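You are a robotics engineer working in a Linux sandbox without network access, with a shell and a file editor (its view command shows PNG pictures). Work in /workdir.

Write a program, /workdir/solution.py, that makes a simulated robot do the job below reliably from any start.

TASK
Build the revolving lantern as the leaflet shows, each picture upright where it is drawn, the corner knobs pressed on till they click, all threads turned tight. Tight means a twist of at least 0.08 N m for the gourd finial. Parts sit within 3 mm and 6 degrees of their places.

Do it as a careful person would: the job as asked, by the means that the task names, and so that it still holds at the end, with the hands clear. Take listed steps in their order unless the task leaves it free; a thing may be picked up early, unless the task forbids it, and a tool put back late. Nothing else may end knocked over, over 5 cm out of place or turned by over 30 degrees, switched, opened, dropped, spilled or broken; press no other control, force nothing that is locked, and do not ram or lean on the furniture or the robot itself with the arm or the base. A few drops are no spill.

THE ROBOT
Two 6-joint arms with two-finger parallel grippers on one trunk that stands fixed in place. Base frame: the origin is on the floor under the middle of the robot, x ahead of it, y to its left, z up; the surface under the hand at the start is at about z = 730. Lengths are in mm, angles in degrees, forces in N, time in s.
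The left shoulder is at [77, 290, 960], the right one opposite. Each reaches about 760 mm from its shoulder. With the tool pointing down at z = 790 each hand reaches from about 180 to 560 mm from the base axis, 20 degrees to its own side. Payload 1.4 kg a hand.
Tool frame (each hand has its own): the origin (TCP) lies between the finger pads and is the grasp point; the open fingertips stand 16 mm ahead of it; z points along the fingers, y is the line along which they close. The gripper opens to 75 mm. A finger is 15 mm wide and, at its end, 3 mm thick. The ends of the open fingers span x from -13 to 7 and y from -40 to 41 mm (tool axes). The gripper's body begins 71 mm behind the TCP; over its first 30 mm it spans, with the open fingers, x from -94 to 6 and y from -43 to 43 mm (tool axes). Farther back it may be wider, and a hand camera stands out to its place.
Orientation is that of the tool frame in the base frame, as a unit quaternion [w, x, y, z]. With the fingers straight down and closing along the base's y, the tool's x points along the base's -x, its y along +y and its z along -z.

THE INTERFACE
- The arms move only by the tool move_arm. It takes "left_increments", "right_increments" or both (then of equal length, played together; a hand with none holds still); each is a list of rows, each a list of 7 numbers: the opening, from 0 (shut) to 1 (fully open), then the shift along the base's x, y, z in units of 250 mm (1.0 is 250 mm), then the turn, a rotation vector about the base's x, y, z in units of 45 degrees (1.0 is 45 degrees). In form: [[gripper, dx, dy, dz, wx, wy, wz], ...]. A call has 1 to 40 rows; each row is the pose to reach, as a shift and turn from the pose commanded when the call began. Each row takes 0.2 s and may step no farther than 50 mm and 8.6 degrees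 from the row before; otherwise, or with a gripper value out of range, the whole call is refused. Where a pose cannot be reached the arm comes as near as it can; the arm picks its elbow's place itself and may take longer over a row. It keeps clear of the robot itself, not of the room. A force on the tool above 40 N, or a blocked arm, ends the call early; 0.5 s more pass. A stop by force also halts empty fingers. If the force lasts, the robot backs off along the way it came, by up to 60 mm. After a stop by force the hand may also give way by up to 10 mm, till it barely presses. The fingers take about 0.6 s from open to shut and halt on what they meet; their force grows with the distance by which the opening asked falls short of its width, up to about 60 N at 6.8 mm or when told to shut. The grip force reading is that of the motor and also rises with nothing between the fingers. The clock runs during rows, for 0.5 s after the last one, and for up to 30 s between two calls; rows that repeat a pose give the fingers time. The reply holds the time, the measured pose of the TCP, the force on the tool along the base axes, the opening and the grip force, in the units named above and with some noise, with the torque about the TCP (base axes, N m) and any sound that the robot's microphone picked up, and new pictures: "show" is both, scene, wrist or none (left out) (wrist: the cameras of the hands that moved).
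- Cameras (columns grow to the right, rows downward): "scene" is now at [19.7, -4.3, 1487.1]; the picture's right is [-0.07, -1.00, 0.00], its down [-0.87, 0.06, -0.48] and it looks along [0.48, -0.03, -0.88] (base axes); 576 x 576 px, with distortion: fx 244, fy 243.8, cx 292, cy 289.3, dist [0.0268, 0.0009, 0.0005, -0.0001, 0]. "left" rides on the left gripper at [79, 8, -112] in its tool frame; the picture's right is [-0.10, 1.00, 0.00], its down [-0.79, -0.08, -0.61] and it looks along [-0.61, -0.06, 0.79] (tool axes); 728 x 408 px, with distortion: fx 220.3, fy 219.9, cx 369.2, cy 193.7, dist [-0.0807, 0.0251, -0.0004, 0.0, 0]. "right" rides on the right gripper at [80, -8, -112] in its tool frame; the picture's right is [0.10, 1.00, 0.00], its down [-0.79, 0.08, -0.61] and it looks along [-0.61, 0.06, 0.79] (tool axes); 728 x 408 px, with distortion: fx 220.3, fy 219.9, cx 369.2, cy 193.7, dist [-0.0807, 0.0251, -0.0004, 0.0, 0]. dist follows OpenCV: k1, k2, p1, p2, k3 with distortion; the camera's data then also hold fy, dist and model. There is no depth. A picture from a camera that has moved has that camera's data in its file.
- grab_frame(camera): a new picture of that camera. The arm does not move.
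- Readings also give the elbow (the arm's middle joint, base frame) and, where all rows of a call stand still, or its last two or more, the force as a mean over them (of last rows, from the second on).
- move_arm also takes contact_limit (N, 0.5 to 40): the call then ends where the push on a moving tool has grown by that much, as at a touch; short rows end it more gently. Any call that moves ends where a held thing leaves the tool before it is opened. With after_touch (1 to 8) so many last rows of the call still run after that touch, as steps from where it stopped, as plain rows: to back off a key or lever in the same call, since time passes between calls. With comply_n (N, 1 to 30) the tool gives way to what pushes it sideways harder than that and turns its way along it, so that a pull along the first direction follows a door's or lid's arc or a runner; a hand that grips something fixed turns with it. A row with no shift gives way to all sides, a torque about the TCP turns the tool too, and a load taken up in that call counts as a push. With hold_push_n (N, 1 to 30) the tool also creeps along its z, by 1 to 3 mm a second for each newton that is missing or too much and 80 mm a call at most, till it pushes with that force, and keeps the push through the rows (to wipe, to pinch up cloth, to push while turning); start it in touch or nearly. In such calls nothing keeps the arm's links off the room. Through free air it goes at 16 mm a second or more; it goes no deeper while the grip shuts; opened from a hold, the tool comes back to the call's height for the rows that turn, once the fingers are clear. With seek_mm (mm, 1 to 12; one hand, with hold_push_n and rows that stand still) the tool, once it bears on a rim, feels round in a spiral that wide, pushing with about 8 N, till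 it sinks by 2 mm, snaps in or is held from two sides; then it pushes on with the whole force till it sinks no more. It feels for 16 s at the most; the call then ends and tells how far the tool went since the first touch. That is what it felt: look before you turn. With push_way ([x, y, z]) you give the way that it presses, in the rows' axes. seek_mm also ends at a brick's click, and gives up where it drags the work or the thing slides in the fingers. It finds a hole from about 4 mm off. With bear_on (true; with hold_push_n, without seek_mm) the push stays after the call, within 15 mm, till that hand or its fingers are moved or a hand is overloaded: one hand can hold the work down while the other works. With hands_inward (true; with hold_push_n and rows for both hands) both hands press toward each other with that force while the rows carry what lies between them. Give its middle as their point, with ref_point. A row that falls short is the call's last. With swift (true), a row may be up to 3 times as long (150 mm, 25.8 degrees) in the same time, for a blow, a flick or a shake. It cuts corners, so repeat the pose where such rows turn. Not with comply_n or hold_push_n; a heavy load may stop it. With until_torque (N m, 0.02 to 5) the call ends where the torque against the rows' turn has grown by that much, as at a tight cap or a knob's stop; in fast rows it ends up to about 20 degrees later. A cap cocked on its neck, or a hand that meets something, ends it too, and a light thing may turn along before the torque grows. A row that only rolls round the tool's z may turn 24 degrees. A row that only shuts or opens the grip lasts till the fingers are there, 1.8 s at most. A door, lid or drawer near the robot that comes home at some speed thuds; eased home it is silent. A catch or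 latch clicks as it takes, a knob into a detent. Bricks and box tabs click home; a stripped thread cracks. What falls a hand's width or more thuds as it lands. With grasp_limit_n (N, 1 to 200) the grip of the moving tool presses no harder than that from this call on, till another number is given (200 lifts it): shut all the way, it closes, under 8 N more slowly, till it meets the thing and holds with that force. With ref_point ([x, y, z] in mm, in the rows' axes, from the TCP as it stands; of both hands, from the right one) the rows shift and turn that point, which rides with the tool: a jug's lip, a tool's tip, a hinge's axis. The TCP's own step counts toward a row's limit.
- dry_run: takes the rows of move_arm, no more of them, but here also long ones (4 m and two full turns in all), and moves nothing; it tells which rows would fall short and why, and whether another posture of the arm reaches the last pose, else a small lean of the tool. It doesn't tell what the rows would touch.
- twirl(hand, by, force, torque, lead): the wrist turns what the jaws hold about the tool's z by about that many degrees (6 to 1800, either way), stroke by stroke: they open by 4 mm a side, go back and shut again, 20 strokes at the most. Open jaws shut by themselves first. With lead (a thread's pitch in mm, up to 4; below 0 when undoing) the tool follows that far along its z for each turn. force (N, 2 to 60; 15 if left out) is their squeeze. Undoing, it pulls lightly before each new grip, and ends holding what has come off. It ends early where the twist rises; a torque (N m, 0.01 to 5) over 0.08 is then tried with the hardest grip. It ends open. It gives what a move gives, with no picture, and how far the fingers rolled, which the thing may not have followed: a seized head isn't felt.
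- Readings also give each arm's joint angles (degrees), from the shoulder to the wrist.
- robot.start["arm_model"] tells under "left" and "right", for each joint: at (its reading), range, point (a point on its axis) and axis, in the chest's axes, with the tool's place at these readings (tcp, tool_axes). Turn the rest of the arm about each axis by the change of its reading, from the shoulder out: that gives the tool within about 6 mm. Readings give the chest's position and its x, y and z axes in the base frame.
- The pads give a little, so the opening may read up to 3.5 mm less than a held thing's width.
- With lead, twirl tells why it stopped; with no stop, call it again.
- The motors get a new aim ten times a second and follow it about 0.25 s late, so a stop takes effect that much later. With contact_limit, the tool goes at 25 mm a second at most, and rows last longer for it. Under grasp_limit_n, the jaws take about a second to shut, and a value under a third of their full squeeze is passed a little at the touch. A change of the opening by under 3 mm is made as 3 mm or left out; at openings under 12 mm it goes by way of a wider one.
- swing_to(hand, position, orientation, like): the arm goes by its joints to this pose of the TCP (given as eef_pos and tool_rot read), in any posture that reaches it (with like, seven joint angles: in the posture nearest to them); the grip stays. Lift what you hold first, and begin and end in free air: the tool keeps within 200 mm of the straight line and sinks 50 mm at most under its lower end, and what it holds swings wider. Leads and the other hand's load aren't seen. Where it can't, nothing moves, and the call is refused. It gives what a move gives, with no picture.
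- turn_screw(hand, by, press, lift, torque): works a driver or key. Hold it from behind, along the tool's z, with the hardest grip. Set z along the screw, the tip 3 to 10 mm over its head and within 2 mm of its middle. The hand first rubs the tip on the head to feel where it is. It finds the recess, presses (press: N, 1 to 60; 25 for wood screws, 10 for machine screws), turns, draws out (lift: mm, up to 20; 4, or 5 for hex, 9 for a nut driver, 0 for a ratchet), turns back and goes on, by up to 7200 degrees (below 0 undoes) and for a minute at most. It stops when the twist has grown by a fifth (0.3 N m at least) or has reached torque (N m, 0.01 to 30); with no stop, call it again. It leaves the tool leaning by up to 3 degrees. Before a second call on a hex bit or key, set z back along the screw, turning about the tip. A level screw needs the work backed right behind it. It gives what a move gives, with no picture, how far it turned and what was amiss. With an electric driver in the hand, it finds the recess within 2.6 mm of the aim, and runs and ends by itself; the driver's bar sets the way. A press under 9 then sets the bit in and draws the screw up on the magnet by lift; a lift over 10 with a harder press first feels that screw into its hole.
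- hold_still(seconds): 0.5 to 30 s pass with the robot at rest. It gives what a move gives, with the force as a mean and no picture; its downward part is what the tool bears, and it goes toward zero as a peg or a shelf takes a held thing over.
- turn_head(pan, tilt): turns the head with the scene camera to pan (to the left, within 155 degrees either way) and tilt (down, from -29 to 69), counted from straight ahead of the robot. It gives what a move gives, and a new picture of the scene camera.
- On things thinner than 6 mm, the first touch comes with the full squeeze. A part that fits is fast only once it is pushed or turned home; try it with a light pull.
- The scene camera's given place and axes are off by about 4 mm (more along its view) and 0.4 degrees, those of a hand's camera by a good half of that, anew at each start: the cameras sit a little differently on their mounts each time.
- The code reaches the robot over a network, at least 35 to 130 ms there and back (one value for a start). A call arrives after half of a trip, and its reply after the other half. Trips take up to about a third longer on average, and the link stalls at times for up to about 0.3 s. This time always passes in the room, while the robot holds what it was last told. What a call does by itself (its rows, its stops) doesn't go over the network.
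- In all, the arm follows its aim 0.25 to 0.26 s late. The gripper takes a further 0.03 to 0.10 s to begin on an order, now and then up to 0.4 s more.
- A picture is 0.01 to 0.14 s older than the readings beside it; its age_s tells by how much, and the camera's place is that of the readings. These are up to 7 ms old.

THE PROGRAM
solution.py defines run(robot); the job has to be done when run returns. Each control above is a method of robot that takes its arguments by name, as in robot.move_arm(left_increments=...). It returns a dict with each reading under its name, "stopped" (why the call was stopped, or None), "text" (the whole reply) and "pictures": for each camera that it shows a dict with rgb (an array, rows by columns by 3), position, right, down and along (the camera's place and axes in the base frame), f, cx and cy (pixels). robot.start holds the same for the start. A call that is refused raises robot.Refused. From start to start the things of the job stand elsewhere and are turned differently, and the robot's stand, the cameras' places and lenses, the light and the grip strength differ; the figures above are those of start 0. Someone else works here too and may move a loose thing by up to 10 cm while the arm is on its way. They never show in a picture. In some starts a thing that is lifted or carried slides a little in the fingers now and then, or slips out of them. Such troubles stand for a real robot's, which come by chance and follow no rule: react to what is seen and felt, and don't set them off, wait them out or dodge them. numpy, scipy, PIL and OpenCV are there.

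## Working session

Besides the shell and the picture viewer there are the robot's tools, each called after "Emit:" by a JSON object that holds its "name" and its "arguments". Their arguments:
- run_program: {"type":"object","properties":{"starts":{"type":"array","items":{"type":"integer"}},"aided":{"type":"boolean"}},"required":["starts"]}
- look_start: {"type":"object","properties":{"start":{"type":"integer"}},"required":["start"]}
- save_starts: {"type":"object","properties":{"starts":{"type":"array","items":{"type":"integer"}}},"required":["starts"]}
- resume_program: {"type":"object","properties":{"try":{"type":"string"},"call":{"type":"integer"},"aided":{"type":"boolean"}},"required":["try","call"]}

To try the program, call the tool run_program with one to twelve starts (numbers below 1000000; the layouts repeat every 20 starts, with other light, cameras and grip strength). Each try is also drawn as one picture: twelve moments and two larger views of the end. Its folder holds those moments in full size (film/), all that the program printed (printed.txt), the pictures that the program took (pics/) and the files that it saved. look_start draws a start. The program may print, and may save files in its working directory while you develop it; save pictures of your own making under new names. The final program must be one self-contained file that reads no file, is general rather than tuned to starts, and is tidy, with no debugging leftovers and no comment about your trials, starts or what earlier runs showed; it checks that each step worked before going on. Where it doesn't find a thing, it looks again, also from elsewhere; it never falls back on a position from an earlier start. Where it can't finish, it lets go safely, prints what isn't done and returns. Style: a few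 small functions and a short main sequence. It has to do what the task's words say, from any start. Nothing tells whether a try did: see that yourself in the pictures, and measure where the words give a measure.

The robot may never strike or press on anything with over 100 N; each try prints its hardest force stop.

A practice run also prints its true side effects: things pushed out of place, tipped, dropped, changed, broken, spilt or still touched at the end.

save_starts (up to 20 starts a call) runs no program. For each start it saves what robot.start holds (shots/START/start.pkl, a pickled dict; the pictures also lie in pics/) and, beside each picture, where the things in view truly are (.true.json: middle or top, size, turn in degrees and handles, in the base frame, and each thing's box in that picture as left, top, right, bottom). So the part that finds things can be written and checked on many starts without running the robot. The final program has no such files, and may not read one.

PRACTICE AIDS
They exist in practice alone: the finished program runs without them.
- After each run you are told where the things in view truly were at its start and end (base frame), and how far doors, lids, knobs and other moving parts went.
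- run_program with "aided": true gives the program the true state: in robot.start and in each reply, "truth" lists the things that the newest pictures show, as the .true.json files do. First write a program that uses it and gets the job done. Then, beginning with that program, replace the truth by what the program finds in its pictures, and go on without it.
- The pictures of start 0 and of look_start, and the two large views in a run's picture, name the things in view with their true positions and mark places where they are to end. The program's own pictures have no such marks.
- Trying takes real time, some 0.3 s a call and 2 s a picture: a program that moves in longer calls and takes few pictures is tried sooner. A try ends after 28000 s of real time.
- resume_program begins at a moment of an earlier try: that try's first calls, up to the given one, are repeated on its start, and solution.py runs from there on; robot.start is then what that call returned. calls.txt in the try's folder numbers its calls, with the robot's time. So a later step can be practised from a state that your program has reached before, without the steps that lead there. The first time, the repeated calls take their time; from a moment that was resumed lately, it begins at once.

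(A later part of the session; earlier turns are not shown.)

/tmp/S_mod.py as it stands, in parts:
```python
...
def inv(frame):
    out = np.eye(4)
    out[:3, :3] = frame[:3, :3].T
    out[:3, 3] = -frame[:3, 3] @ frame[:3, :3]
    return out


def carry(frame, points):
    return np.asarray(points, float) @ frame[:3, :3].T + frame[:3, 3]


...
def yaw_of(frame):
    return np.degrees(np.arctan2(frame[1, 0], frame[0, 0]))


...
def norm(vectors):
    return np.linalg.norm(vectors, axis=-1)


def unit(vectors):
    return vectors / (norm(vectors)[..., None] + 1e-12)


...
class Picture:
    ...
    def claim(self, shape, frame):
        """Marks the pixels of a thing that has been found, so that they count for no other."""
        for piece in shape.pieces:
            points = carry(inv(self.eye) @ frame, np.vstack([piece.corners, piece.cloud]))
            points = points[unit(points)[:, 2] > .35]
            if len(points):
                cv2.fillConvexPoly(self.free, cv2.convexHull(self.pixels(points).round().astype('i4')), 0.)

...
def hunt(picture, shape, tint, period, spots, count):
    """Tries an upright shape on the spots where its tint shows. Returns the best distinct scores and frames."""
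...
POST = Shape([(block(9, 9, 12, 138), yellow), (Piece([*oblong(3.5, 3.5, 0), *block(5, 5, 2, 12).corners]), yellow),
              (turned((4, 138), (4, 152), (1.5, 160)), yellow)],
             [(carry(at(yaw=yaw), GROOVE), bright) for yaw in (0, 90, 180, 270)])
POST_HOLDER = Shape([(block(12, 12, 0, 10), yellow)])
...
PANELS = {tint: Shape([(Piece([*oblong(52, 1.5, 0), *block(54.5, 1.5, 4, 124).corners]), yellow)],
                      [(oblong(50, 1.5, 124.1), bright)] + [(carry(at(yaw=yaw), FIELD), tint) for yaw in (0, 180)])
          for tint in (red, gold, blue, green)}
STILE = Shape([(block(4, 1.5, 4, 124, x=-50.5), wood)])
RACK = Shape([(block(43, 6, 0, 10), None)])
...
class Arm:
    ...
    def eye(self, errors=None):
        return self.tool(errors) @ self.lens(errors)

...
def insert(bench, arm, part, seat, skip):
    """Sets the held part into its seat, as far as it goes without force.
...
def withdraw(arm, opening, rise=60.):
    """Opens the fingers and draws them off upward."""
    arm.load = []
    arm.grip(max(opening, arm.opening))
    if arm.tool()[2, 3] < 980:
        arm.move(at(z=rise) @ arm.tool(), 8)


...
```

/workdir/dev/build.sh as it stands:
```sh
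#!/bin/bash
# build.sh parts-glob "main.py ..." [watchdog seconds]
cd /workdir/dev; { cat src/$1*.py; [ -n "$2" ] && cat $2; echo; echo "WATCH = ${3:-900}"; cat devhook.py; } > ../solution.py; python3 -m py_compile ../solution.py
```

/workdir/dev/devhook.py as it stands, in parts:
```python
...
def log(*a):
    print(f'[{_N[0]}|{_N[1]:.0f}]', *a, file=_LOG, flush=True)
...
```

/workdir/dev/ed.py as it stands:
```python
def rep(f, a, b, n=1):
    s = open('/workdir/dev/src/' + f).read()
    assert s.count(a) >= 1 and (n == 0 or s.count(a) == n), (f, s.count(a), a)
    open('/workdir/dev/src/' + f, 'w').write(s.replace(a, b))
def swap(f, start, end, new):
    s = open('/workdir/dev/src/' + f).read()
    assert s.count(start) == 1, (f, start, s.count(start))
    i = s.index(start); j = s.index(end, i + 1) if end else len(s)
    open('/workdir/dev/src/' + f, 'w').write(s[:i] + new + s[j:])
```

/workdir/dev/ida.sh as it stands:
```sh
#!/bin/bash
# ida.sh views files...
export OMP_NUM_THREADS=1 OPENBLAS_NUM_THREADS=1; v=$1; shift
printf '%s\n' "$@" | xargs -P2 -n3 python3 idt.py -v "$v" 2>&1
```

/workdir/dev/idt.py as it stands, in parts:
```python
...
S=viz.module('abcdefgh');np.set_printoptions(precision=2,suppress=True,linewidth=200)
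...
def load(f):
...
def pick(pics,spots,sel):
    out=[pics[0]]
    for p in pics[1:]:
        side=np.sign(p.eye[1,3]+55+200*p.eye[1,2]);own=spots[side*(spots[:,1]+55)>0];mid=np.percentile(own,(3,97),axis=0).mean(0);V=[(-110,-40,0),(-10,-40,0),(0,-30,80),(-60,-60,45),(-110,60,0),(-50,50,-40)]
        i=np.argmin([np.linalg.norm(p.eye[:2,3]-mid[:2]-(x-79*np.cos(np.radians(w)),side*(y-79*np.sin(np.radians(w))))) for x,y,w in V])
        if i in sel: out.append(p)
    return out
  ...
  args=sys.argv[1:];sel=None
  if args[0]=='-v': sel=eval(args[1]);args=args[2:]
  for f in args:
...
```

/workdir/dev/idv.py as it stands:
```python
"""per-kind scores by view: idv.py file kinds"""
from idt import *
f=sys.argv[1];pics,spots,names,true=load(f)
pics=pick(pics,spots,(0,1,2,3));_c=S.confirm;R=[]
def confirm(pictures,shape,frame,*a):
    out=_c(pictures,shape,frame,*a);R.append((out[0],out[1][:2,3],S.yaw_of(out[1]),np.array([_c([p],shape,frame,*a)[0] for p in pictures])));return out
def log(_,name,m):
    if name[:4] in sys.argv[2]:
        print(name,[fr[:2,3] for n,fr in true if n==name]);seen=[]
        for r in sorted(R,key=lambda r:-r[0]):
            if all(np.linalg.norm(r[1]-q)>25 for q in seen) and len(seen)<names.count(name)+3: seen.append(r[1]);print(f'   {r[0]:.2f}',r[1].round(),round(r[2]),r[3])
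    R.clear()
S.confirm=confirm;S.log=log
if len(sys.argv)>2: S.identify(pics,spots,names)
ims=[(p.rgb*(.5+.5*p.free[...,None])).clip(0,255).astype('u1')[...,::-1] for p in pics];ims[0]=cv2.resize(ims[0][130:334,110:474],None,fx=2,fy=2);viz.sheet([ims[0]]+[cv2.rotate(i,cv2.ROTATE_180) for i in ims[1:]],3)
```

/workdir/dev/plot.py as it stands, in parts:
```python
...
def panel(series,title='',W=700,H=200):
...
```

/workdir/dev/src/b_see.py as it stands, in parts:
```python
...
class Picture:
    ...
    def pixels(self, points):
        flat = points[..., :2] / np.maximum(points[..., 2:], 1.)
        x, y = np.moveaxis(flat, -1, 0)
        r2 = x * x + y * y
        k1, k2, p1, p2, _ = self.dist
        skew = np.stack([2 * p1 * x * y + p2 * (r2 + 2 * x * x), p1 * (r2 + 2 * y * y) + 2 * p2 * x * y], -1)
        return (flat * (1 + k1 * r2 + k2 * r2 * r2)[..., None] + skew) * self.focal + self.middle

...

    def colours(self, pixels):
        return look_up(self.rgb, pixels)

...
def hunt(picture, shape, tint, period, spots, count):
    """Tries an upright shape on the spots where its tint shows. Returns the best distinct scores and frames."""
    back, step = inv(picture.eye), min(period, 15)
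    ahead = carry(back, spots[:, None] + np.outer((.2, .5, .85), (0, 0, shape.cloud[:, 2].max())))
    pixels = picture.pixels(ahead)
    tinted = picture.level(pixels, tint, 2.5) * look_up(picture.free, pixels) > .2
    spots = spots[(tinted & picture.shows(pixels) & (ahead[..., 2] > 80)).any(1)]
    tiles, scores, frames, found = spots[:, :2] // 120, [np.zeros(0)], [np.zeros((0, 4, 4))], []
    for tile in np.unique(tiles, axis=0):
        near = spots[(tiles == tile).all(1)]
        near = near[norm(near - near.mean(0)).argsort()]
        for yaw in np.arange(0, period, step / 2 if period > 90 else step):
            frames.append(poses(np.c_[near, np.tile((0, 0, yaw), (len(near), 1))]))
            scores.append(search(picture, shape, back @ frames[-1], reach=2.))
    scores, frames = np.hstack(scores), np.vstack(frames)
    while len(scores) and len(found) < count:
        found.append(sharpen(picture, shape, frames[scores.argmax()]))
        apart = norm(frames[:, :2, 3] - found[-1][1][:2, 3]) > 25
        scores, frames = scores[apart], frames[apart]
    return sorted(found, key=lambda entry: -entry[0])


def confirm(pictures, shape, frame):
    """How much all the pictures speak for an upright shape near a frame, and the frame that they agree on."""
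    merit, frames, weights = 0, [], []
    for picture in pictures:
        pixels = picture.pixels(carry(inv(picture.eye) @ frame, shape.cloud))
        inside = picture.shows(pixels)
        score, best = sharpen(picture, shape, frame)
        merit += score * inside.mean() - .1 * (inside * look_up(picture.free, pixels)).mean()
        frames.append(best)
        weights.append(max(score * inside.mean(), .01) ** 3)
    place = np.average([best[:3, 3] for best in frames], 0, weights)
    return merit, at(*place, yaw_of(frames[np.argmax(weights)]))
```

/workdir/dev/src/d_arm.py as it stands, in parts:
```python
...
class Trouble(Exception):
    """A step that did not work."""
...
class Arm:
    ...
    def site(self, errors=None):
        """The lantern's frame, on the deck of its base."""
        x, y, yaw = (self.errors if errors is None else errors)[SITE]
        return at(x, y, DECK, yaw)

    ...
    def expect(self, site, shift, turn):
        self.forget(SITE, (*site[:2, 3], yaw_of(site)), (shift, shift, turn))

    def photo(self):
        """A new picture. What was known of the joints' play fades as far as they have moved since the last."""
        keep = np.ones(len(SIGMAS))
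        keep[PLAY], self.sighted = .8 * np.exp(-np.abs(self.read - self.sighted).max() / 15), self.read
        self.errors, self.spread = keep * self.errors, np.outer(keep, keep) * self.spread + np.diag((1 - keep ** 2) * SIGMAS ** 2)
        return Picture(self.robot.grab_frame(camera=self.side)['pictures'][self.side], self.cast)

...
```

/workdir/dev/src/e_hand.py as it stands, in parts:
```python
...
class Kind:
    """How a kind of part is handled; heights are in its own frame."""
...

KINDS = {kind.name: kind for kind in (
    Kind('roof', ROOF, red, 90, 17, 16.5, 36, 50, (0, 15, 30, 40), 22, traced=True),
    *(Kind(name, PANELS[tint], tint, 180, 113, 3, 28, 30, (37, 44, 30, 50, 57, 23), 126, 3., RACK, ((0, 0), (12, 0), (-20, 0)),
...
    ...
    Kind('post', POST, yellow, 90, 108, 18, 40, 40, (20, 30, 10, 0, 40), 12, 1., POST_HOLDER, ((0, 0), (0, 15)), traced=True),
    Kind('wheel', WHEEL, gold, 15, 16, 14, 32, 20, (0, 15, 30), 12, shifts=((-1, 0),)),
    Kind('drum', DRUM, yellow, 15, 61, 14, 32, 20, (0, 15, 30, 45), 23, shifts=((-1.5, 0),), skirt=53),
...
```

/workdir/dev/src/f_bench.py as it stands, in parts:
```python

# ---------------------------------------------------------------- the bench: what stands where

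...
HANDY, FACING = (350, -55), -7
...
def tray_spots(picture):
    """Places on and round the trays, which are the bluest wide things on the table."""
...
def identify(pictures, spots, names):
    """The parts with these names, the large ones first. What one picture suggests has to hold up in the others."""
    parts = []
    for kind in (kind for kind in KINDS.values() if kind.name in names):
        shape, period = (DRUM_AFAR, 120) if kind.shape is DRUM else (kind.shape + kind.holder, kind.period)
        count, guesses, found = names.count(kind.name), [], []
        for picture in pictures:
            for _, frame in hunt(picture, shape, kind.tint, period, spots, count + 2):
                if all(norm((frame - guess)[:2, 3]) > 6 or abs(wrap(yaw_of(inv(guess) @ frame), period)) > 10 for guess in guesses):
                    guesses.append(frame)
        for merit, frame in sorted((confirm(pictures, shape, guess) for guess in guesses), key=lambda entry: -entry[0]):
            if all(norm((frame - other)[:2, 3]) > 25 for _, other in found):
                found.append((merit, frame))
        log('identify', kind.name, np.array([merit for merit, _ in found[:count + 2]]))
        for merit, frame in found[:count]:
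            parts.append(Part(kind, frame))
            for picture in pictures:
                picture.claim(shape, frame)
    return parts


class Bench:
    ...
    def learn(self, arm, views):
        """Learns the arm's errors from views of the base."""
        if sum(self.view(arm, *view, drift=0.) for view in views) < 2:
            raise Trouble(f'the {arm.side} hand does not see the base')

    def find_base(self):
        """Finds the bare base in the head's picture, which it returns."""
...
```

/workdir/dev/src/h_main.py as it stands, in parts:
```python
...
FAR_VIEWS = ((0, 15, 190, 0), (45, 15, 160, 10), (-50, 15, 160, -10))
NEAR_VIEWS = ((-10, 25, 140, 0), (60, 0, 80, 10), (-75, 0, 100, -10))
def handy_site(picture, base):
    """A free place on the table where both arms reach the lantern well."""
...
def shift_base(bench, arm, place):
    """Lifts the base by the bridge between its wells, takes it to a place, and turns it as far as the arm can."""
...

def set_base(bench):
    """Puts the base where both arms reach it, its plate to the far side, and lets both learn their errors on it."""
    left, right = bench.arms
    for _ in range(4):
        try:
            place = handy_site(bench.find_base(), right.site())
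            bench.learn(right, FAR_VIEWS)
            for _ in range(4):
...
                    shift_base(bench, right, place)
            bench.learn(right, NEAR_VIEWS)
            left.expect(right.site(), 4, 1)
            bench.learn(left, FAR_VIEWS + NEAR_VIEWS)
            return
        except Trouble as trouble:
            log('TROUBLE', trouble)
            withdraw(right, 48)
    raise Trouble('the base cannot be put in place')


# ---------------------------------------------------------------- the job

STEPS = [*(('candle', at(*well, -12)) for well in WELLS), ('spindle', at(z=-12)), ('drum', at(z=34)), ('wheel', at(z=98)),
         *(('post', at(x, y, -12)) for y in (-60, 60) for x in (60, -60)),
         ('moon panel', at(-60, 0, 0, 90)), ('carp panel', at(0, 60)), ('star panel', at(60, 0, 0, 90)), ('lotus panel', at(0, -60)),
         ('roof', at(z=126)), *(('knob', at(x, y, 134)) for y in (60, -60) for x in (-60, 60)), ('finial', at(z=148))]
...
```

```bash
cd /workdir/dev; python3 - <<'E'
from ed import *
swap('e_hand.py',"    *(Kind(name, PANELS[tint]","    Kind('wheel'",'''    panel('moon', blue), panel('star', red), panel('lotus', green),
    Kind('post', POST, yellow, 90, 108, 18, 40, 40, (20, 30, 10, 0, 40), 12, 1., POST_HOLDER, ((0, 0), (0, 15)), traced=True),
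    panel('carp', gold),
''')
rep('e_hand.py',"KINDS = {kind.name","""def panel(picture, tint):
    return Kind(picture + ' panel', PANELS[tint], tint, 180, 113, 3, 28, 30, (37, 44, 30, 50, 57, 23), 126, 3., RACK,
                ((0, 0), (12, 0), (-20, 0)), aside=60, front=STILE, cants=(0, 7, -7, 14, -14), traced=True)


# In the order in which they are told apart best.
KINDS = {kind.name""")
E
sed -i 's/^pics=pick(pics,spots,(0,1,2,3));/pics=pick(pics,spots,(0,1,2,3));spots=S.tray_spots(pics[0]);/' idv.py;  python3 idv.py ../runs/039_start13/view*.pkl carp,post,knob; sed -i 's/for s in (13,7)/for s in (13,)/' /tmp/q.py; cat > /tmp/q.py <<'E'
import sys;sys.path.insert(0,'/workdir/dev')
from idt import *
for s in (13,):
    pics,spots,names,true=load(glob.glob(f'../runs/039_start{s}/view*.pkl')[0]);pics=pick(pics,spots,(0,1,2,3))[:5];spots=S.tray_spots(pics[0]);T=dict(true);k=S.KINDS['carp panel'];sh=k.shape+k.holder
    for n,fr in true:
      if n in ('moon panel','star panel','lotus panel','post'):
        for p in pics: p.claim(S.KINDS[n].shape,fr)
    print(s,T['carp panel'][:2,3],'spot',S.norm(spots[:,:2]-T['carp panel'][:2,3]).min(),[round(S.confirm([p],sh,T['carp panel'])[0],2) for p in pics])
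    for p in pics: print('  ',[(round(a,2),f[:2,3].round().tolist(),round(S.yaw_of(f))) for a,f in S.hunt(p,sh,k.tint,180,spots,3)])
E
python3 /tmp/q.py | sed 's/np.float64//g'
```

```text
post [array([390., 302.]), array([460., 300.]), array([530., 298.]), array([600., 296.])]
   1.21 [391. 302.] -1 [ 0.22  0.27  0.2   0.24  0.29 -0.01  0.    0.    0.  ]
   1.12 [532. 299.] -2 [ 0.23  0.12  0.24  0.32  0.29 -0.03 -0.04  0.    0.  ]
   1.11 [463. 300.] -3 [ 0.25  0.22  0.24  0.23  0.24 -0.06 -0.    0.    0.  ]
   0.75 [603. 298.] 10 [ 0.26  0.08  0.1   0.24  0.2  -0.07 -0.06  0.    0.  ]
   0.39 [586. 318.] 12 [ 0.06  0.   -0.05 -0.1   0.07  0.24  0.17  0.    0.  ]
   0.33 [ 412. -334.] 43 [ 0.2   0.01  0.    0.    0.    0.05  0.06  0.03 -0.  ]
   0.28 [ 482. -187.] 70 [ 0.07  0.02  0.02  0.    0.   -0.02 -0.02  0.16  0.05]
carp panel [array([602., 406.])]
   0.60 [603. 427.] 68 [ 0.08  0.04  0.05 -0.03  0.05  0.19  0.23  0.    0.  ]
   0.35 [587. 392.] 71 [-0.02  0.02  0.02 -0.03  0.02  0.2   0.15  0.    0.  ]
   0.04 [658. 463.] 2 [ 0.04 -0.01  0.05 -0.03  0.01 -0.04  0.01  0.    0.  ]
   0.01 [ 509. -213.] 97 [-0.01  0.09  0.14  0.    0.   -0.03 -0.07 -0.05 -0.05]
knob [array([390., 244.]), array([460., 242.]), array([530., 240.]), array([600., 238.])]
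   1.01 [391. 244.] 10 [ 0.35  0.16  0.15  0.23  0.23 -0.1   0.    0.    0.  ]
   0.87 [460. 242.] -6 [ 0.31  0.14  0.17  0.24  0.18 -0.1  -0.08  0.    0.  ]
   0.75 [532. 241.] 4 [ 0.29  0.16  0.16  0.2   0.15 -0.1  -0.1   0.    0.  ]
   0.53 [602. 238.] 0 [ 0.29  0.    0.12  0.18  0.14 -0.1  -0.1   0.    0.  ]
   0.39 [619. 376.] -14 [0.14 0.   0.13 0.07 0.   0.03 0.04 0.   0.  ]
   0.23 [ 417. -396.] -11 [ 0.12  0.    0.    0.    0.   -0.01  0.08  0.05 -0.01]
   0.10 [651. 446.] -11 [ 0.   0.   0.   0.1  0.  -0.   0.   0.   0. ]
13 [602. 406.] spot 2.23606797749979 [(0.16), (0.06), (0.19), (0.12), (0.06)]
   [((0.22), [603.0, 410.0], 89), ((0.19), [513.0, -211.0], 146), ((0.08), [526.0, -191.0], 144)]
   [((0.12), [471.0, -178.0], 114), ((0.1), [628.0, 454.0], 47), ((0.08), [597.0, 409.0], 84)]
   [((0.34), [511.0, -213.0], 95), ((0.25), [602.0, 407.0], 88), ((0.11), [656.0, 467.0], 9)]
   [((0.21), [602.0, 404.0], 86), ((0.14), [646.0, 434.0], 1), ((0.11), [563.0, 390.0], 140)]
   [((0.11), [609.0, 445.0], 59), ((0.08), [596.0, 418.0], 70), ((0.06), [508.0, 240.0], 171)]
```

```bash
cd /workdir/dev; python3 - <<'E'
from ed import *
rep('b_see.py',"    def colours(self, pixels):",'''    def overlooks(self, points):
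        """Whether it looks down steeply enough on points in the base frame to tell where they are."""
        return unit(self.eye[:3, 3] - points)[..., 2] > .6

    def colours(self, pixels):''')
rep('b_see.py',"(ahead[..., 2] > 80)).any(1)]","(ahead[..., 2] > 80)).any(1) & picture.overlooks(spots)]")
rep('b_see.py',"    for picture in pictures:\n        pixels = picture.pixels(carry(inv(picture.eye) @ frame, shape.cloud))","    for picture in (picture for picture in pictures if picture.overlooks(frame[:3, 3])):\n        pixels = picture.pixels(carry(inv(picture.eye) @ frame, shape.cloud))")
rep('b_see.py',"merit, frames, weights = 0, [], []","merit, frames, weights = 0, [frame], [1e-9]")
E
./ida.sh 0,1,2,3 ../runs/039_start*/view*.pkl
```

```text
039_0/85 8 34s roof 0.91/0.19 2,0|moon 0.86/0.39 4,0|star 1.19/0.41 3,2|lotu 1.02/0.34 1,1|post 1.07/0.30 2,2|carp 0.68/0.29 3,1|whee 1.48/0.01 2|drum 0.48/0.07 1|spin 1.54/0.70 1|cand 1.38/0.80 3|fini 1.14/0.49 3|knob 1.11/0.01 2
039_11/91 9 48s roof 1.15/0.25 2,1|moon 0.51/0.20 0,2|star 1.03/0.35 3,0|lotu 0.90/0.24 2,3|post 0.83/0.35 1,4|carp 0.57/0.14 1,1|whee 1.59/-0.12 2|drum 0.42/0.07 2|spin 2.19/0.73 2|cand 1.66/0.49 3|fini 1.39/0.30 7|knob 0.65/0.04 5
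039_1/96 8 36s roof 0.65/0.15 3,1|moon 0.76/0.03 5,1|star 1.08/0.23 2,0|lotu 0.80/0.26 2,3|post 1.00/0.25 2,5|carp 0.67/0.24 0,1|whee 1.24/-0.18 3|drum 0.38/0.00 3|spin 1.55/0.87 5|cand 1.11/0.62 3|fini 0.95/0.46 4|knob 0.95/0.16 2
039_13/103 9 42s roof 0.99/0.24 7,1|moon 0.51/-0.01 3,0|star 0.95/0.30 2,0|lotu 0.67/0.26 3,2|post 0.88/0.35 3,12|carp 0.46/0.13 1,1|whee 1.70/-0.03 5|drum 0.45/0.02 8|spin 2.00/0.56 5|cand 1.63/0.64 2|fini 1.24/0.41 6|knob 0.73/0.16 2
039_10/92 9 44s roof 1.15/0.25 2,0|moon 0.77/0.18 1,0|star 1.24/0.46 2,1|lotu 1.01/0.25 2,1|post 0.87/0.34 2,6|carp 0.56/0.11 2,2|whee 1.72/0.09 2|drum 0.44/0.04 3|spin 2.17/0.63 4|cand 1.70/0.65 1|fini 1.54/0.42 0|knob 1.01/-0.04 6
039_14/91 9 42s roof 1.34/0.29 4,1|moon 0.74/0.22 5,1|star 1.25/0.34 4,2|lotu 0.99/0.31 2,2|post 0.90/0.33 4,7|carp 0.54/0.20 4,0|whee 1.86/-0.06 1|drum 0.53/-0.02 2|spin 2.01/0.85 5|cand 1.73/0.44 4|fini 1.26/0.48 5|knob 1.11/0.11 9
039_18/114 9 41s roof 1.13/0.24 1,0|moon 0.66/0.20 1,0|star 1.10/0.29 4,1|lotu 0.73/0.26 3,3|post 1.04/0.30 2,7|carp 0.63/0.20 1,2|whee 1.60/0.12 1|drum 0.49/0.08 1|spin 2.03/0.61 1|cand 1.57/0.57 2|fini 1.41/0.40 2|knob 0.92/0.02 2
039_6/89 9 39s roof 0.91/0.25 3,0|moon 0.63/0.20 1,0|star 1.11/0.41 3,1|lotu 0.84/0.21 2,2|post 0.94/0.24 4,6|carp 0.54/0.14 2,4|whee 1.62/-0.00 1|drum 0.52/-0.00 3|spin 1.52/1.01 5|cand 1.17/0.55 2|fini 0.79/0.42 3|knob 0.72/0.14 4
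039_3/94 9 41s roof 1.22/0.28 2,0|moon 0.83/0.03 1,1|star 0.96/0.20 1,0|lotu 0.71/0.23 3,4|post 0.90/0.29 2,7|carp 0.63/0.31 2,1|whee 1.71/0.03 1|drum 0.51/0.07 2|spin 2.07/0.57 3|cand 1.67/0.78 2|fini 1.51/0.33 3|knob 0.79/0.04 1
039_7/91 9 43s roof 1.19/0.25 6,0|moon 0.60/0.15 2,1|star 1.21/0.36 2,1|lotu 0.94/0.22 1,3|post 0.92/0.24 3,2|carp 0.54/0.18 3,2|whee 1.58/-0.02 4|drum 0.58/0.07 6|spin 1.44/0.87 1|cand 1.37/0.64 5|fini 0.88/0.41 3|knob 0.82/0.14 5
039_5/92 9 40s roof 1.15/0.21 3,0|moon 0.67/0.23 3,0|star 1.24/0.42 2,1|lotu 0.94/0.29 1,2|post 0.90/0.30 3,4|carp 0.46/0.25 3,1|whee 1.62/0.01 3|drum 0.52/0.05 4|spin 1.76/0.81 4|cand 1.48/0.94 4|fini 1.03/0.47 1|knob 1.02/0.02 4
039_8/88 9 38s roof 1.38/0.35 3,0|moon 0.53/0.16 3,1|star 1.04/0.43 4,0|lotu 0.80/0.26 3,1|post 0.89/0.34 3,3|carp 0.54/0.11 4,1|whee 1.87/-0.22 3|drum 0.64/-0.03 2|spin 1.70/0.90 4|cand 1.45/0.62 2|fini 0.70/0.30 5|knob 0.74/-0.00 3
```

```bash
cd /workdir/dev; python3 - <<'E'
from ed import *
rep('f_bench.py',"            if all(norm((frame - other)[:2, 3]) > 25 for _, other in found):","            if merit > .2 and all(norm((frame - other)[:2, 3]) > 25 for _, other in found):")
swap('h_main.py','def set_base','# ------','''def set_base(bench):
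    """Puts the base where both arms reach it, its plate to the far side, and lets both learn their errors on it.

    On its way the base may rest on a tray's rim, so what the arm learns meanwhile is not kept.
    """
    left, right = bench.arms
    for _ in range(4):
        try:
            place = handy_site(bench.find_base(), right.site())
            bench.learn(right, FAR_VIEWS)
            for _ in range(4):
                if norm(right.site()[:2, 3] - place) > 20 or abs(yaw_of(right.site()) - FACING) > 6:
                    with right.unlearning():
                        shift_base(bench, right, place)
            bench.learn(right, NEAR_VIEWS)
            left.expect(right.site(), 4, 1)
            bench.learn(left, FAR_VIEWS + NEAR_VIEWS)
            return
        except (Trouble, bench.robot.Refused) as trouble:
            log('TROUBLE', trouble)
            withdraw(right, 48)
    raise Trouble('the base cannot be put in place')


''')
rep('d_arm.py',"    def photo(self):",'''    @contextlib.contextmanager
    def unlearning(self):
        """Afterwards the arm keeps only where it saw the lantern."""
        errors, spread = self.errors.copy(), self.spread.copy()
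        try:
            yield
        finally:
            site, self.errors, self.spread = self.site(), errors, spread
            self.expect(site, 4, 2)

    def photo(self):''')
E
for f in $(grep -l "left the tool" ../runs/0[23]*/log.txt); do echo "$f: $(grep -B400 "TROUBLE.*left the tool" $f | grep "=====\|TROUBLE.*left the tool" | grep -B1 TROUBLE | grep -v '^--' | cut -c1-60 | tr '\n' ' ')"; done | cut -c9-330; ls -d ../runs/0[23]*_start* | wc -l
```

```text
036_start5/log.txt: [21|53] TROUBLE right arm stopped: stopped in row 4 (right h [43|108] TROUBLE right arm stopped: stopped in row 4 (right  
038_start13/log.txt: [882|1910] TROUBLE right arm stopped: stopped in row 4 (righ 
038_start2/log.txt: [124|233] ===== candle [137|257] TROUBLE right arm stopped: stopped in row 6 (right 
039_start18/log.txt: [20|46] TROUBLE right arm stopped: stopped in row 17 (right  
75
```

```bash
cd /workdir/dev; R=../runs/038_start; ./ida.sh "" ${R}13/view914.pkl ${R}2/view169.pkl ${R}2/view770.pkl ${R}5/view454.pkl ${R}5/view870.pkl ${R}6/view669.pkl 2>&1 | tail -3; sed -i 's/sel=eval(args\[1\])/sel=eval(args[1] or "None")/' idt.py;  ./ida.sh "" ${R}13/view914.pkl ${R}2/view169.pkl ${R}2/view770.pkl ${R}5/view454.pkl ${R}5/view870.pkl ${R}6/view669.pkl
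```

```text
  File "<string>", line 0
    
SyntaxError: invalid syntax
038_13/914 9 0s fini -1.00/-1.00 999!!!
038_5/454 8 13s roof 1.05/0.21 5,1|star 0.55/-1.00 2,1|lotu 0.42/-1.00 1,3|carp 0.51/-1.00 1,1|fini 0.75/0.34 2|knob 0.31/-1.00 6
038_5/870 9 0s fini -1.00/-1.00 999!!!
038_6/669 9 0s fini 0.65/0.50 645!!!|knob 0.34/0.21 641!!!
038_2/169 9 35s roof 1.27/0.30 3,0|moon 0.38/-1.00 5,1|star 0.70/0.35 1,1|lotu 0.75/0.24 1,3|post 0.76/0.25 3,5|carp 0.75/-1.00 0,0|whee 1.00/-1.00 4|drum 0.56/-1.00 5|spin 1.16/0.48 1|cand 1.09/0.36 2|fini 0.89/0.31 3|knob 0.47/-1.00 6
038_2/770 9 0s fini -1.00/-1.00 999!!!
```

```bash
cd /workdir/dev; (python3 fake.py 13 TROUBLE,shift | cut -c1-170 & python3 fake.py 6 TROUBLE,shift | cut -c1-170; wait); ./build.sh '[a-h]' '' 4000; grep -c "" ../solution.py
```

```text
Stopped: the spindle cannot be fitted (no spindle is to be seen). Not fitted: spindle, drum, wheel, post, post, post, post, moon panel, carp panel, star panel, lotus pane
shift 14 pitch 0 117 -> -7 [350. -55.]
TROUBLE no spindle is to be seen
TROUBLE no spindle is to be seen
TROUBLE no spindle is to be seen
TROUBLE no spindle is to be seen
TROUBLE no spindle is to be seen
TROUBLE no spindle is to be seen
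TROUBLE no spindle is to be seen
cpu 18.08591914176941 sim 407.3
shift 92 pitch 30 -135 -> -45 [405. -40.]
shift 11 pitch 0 -45 -> -7 [405. -40.]
cpu 65.07099461555481 sim 1269.0
1740
```

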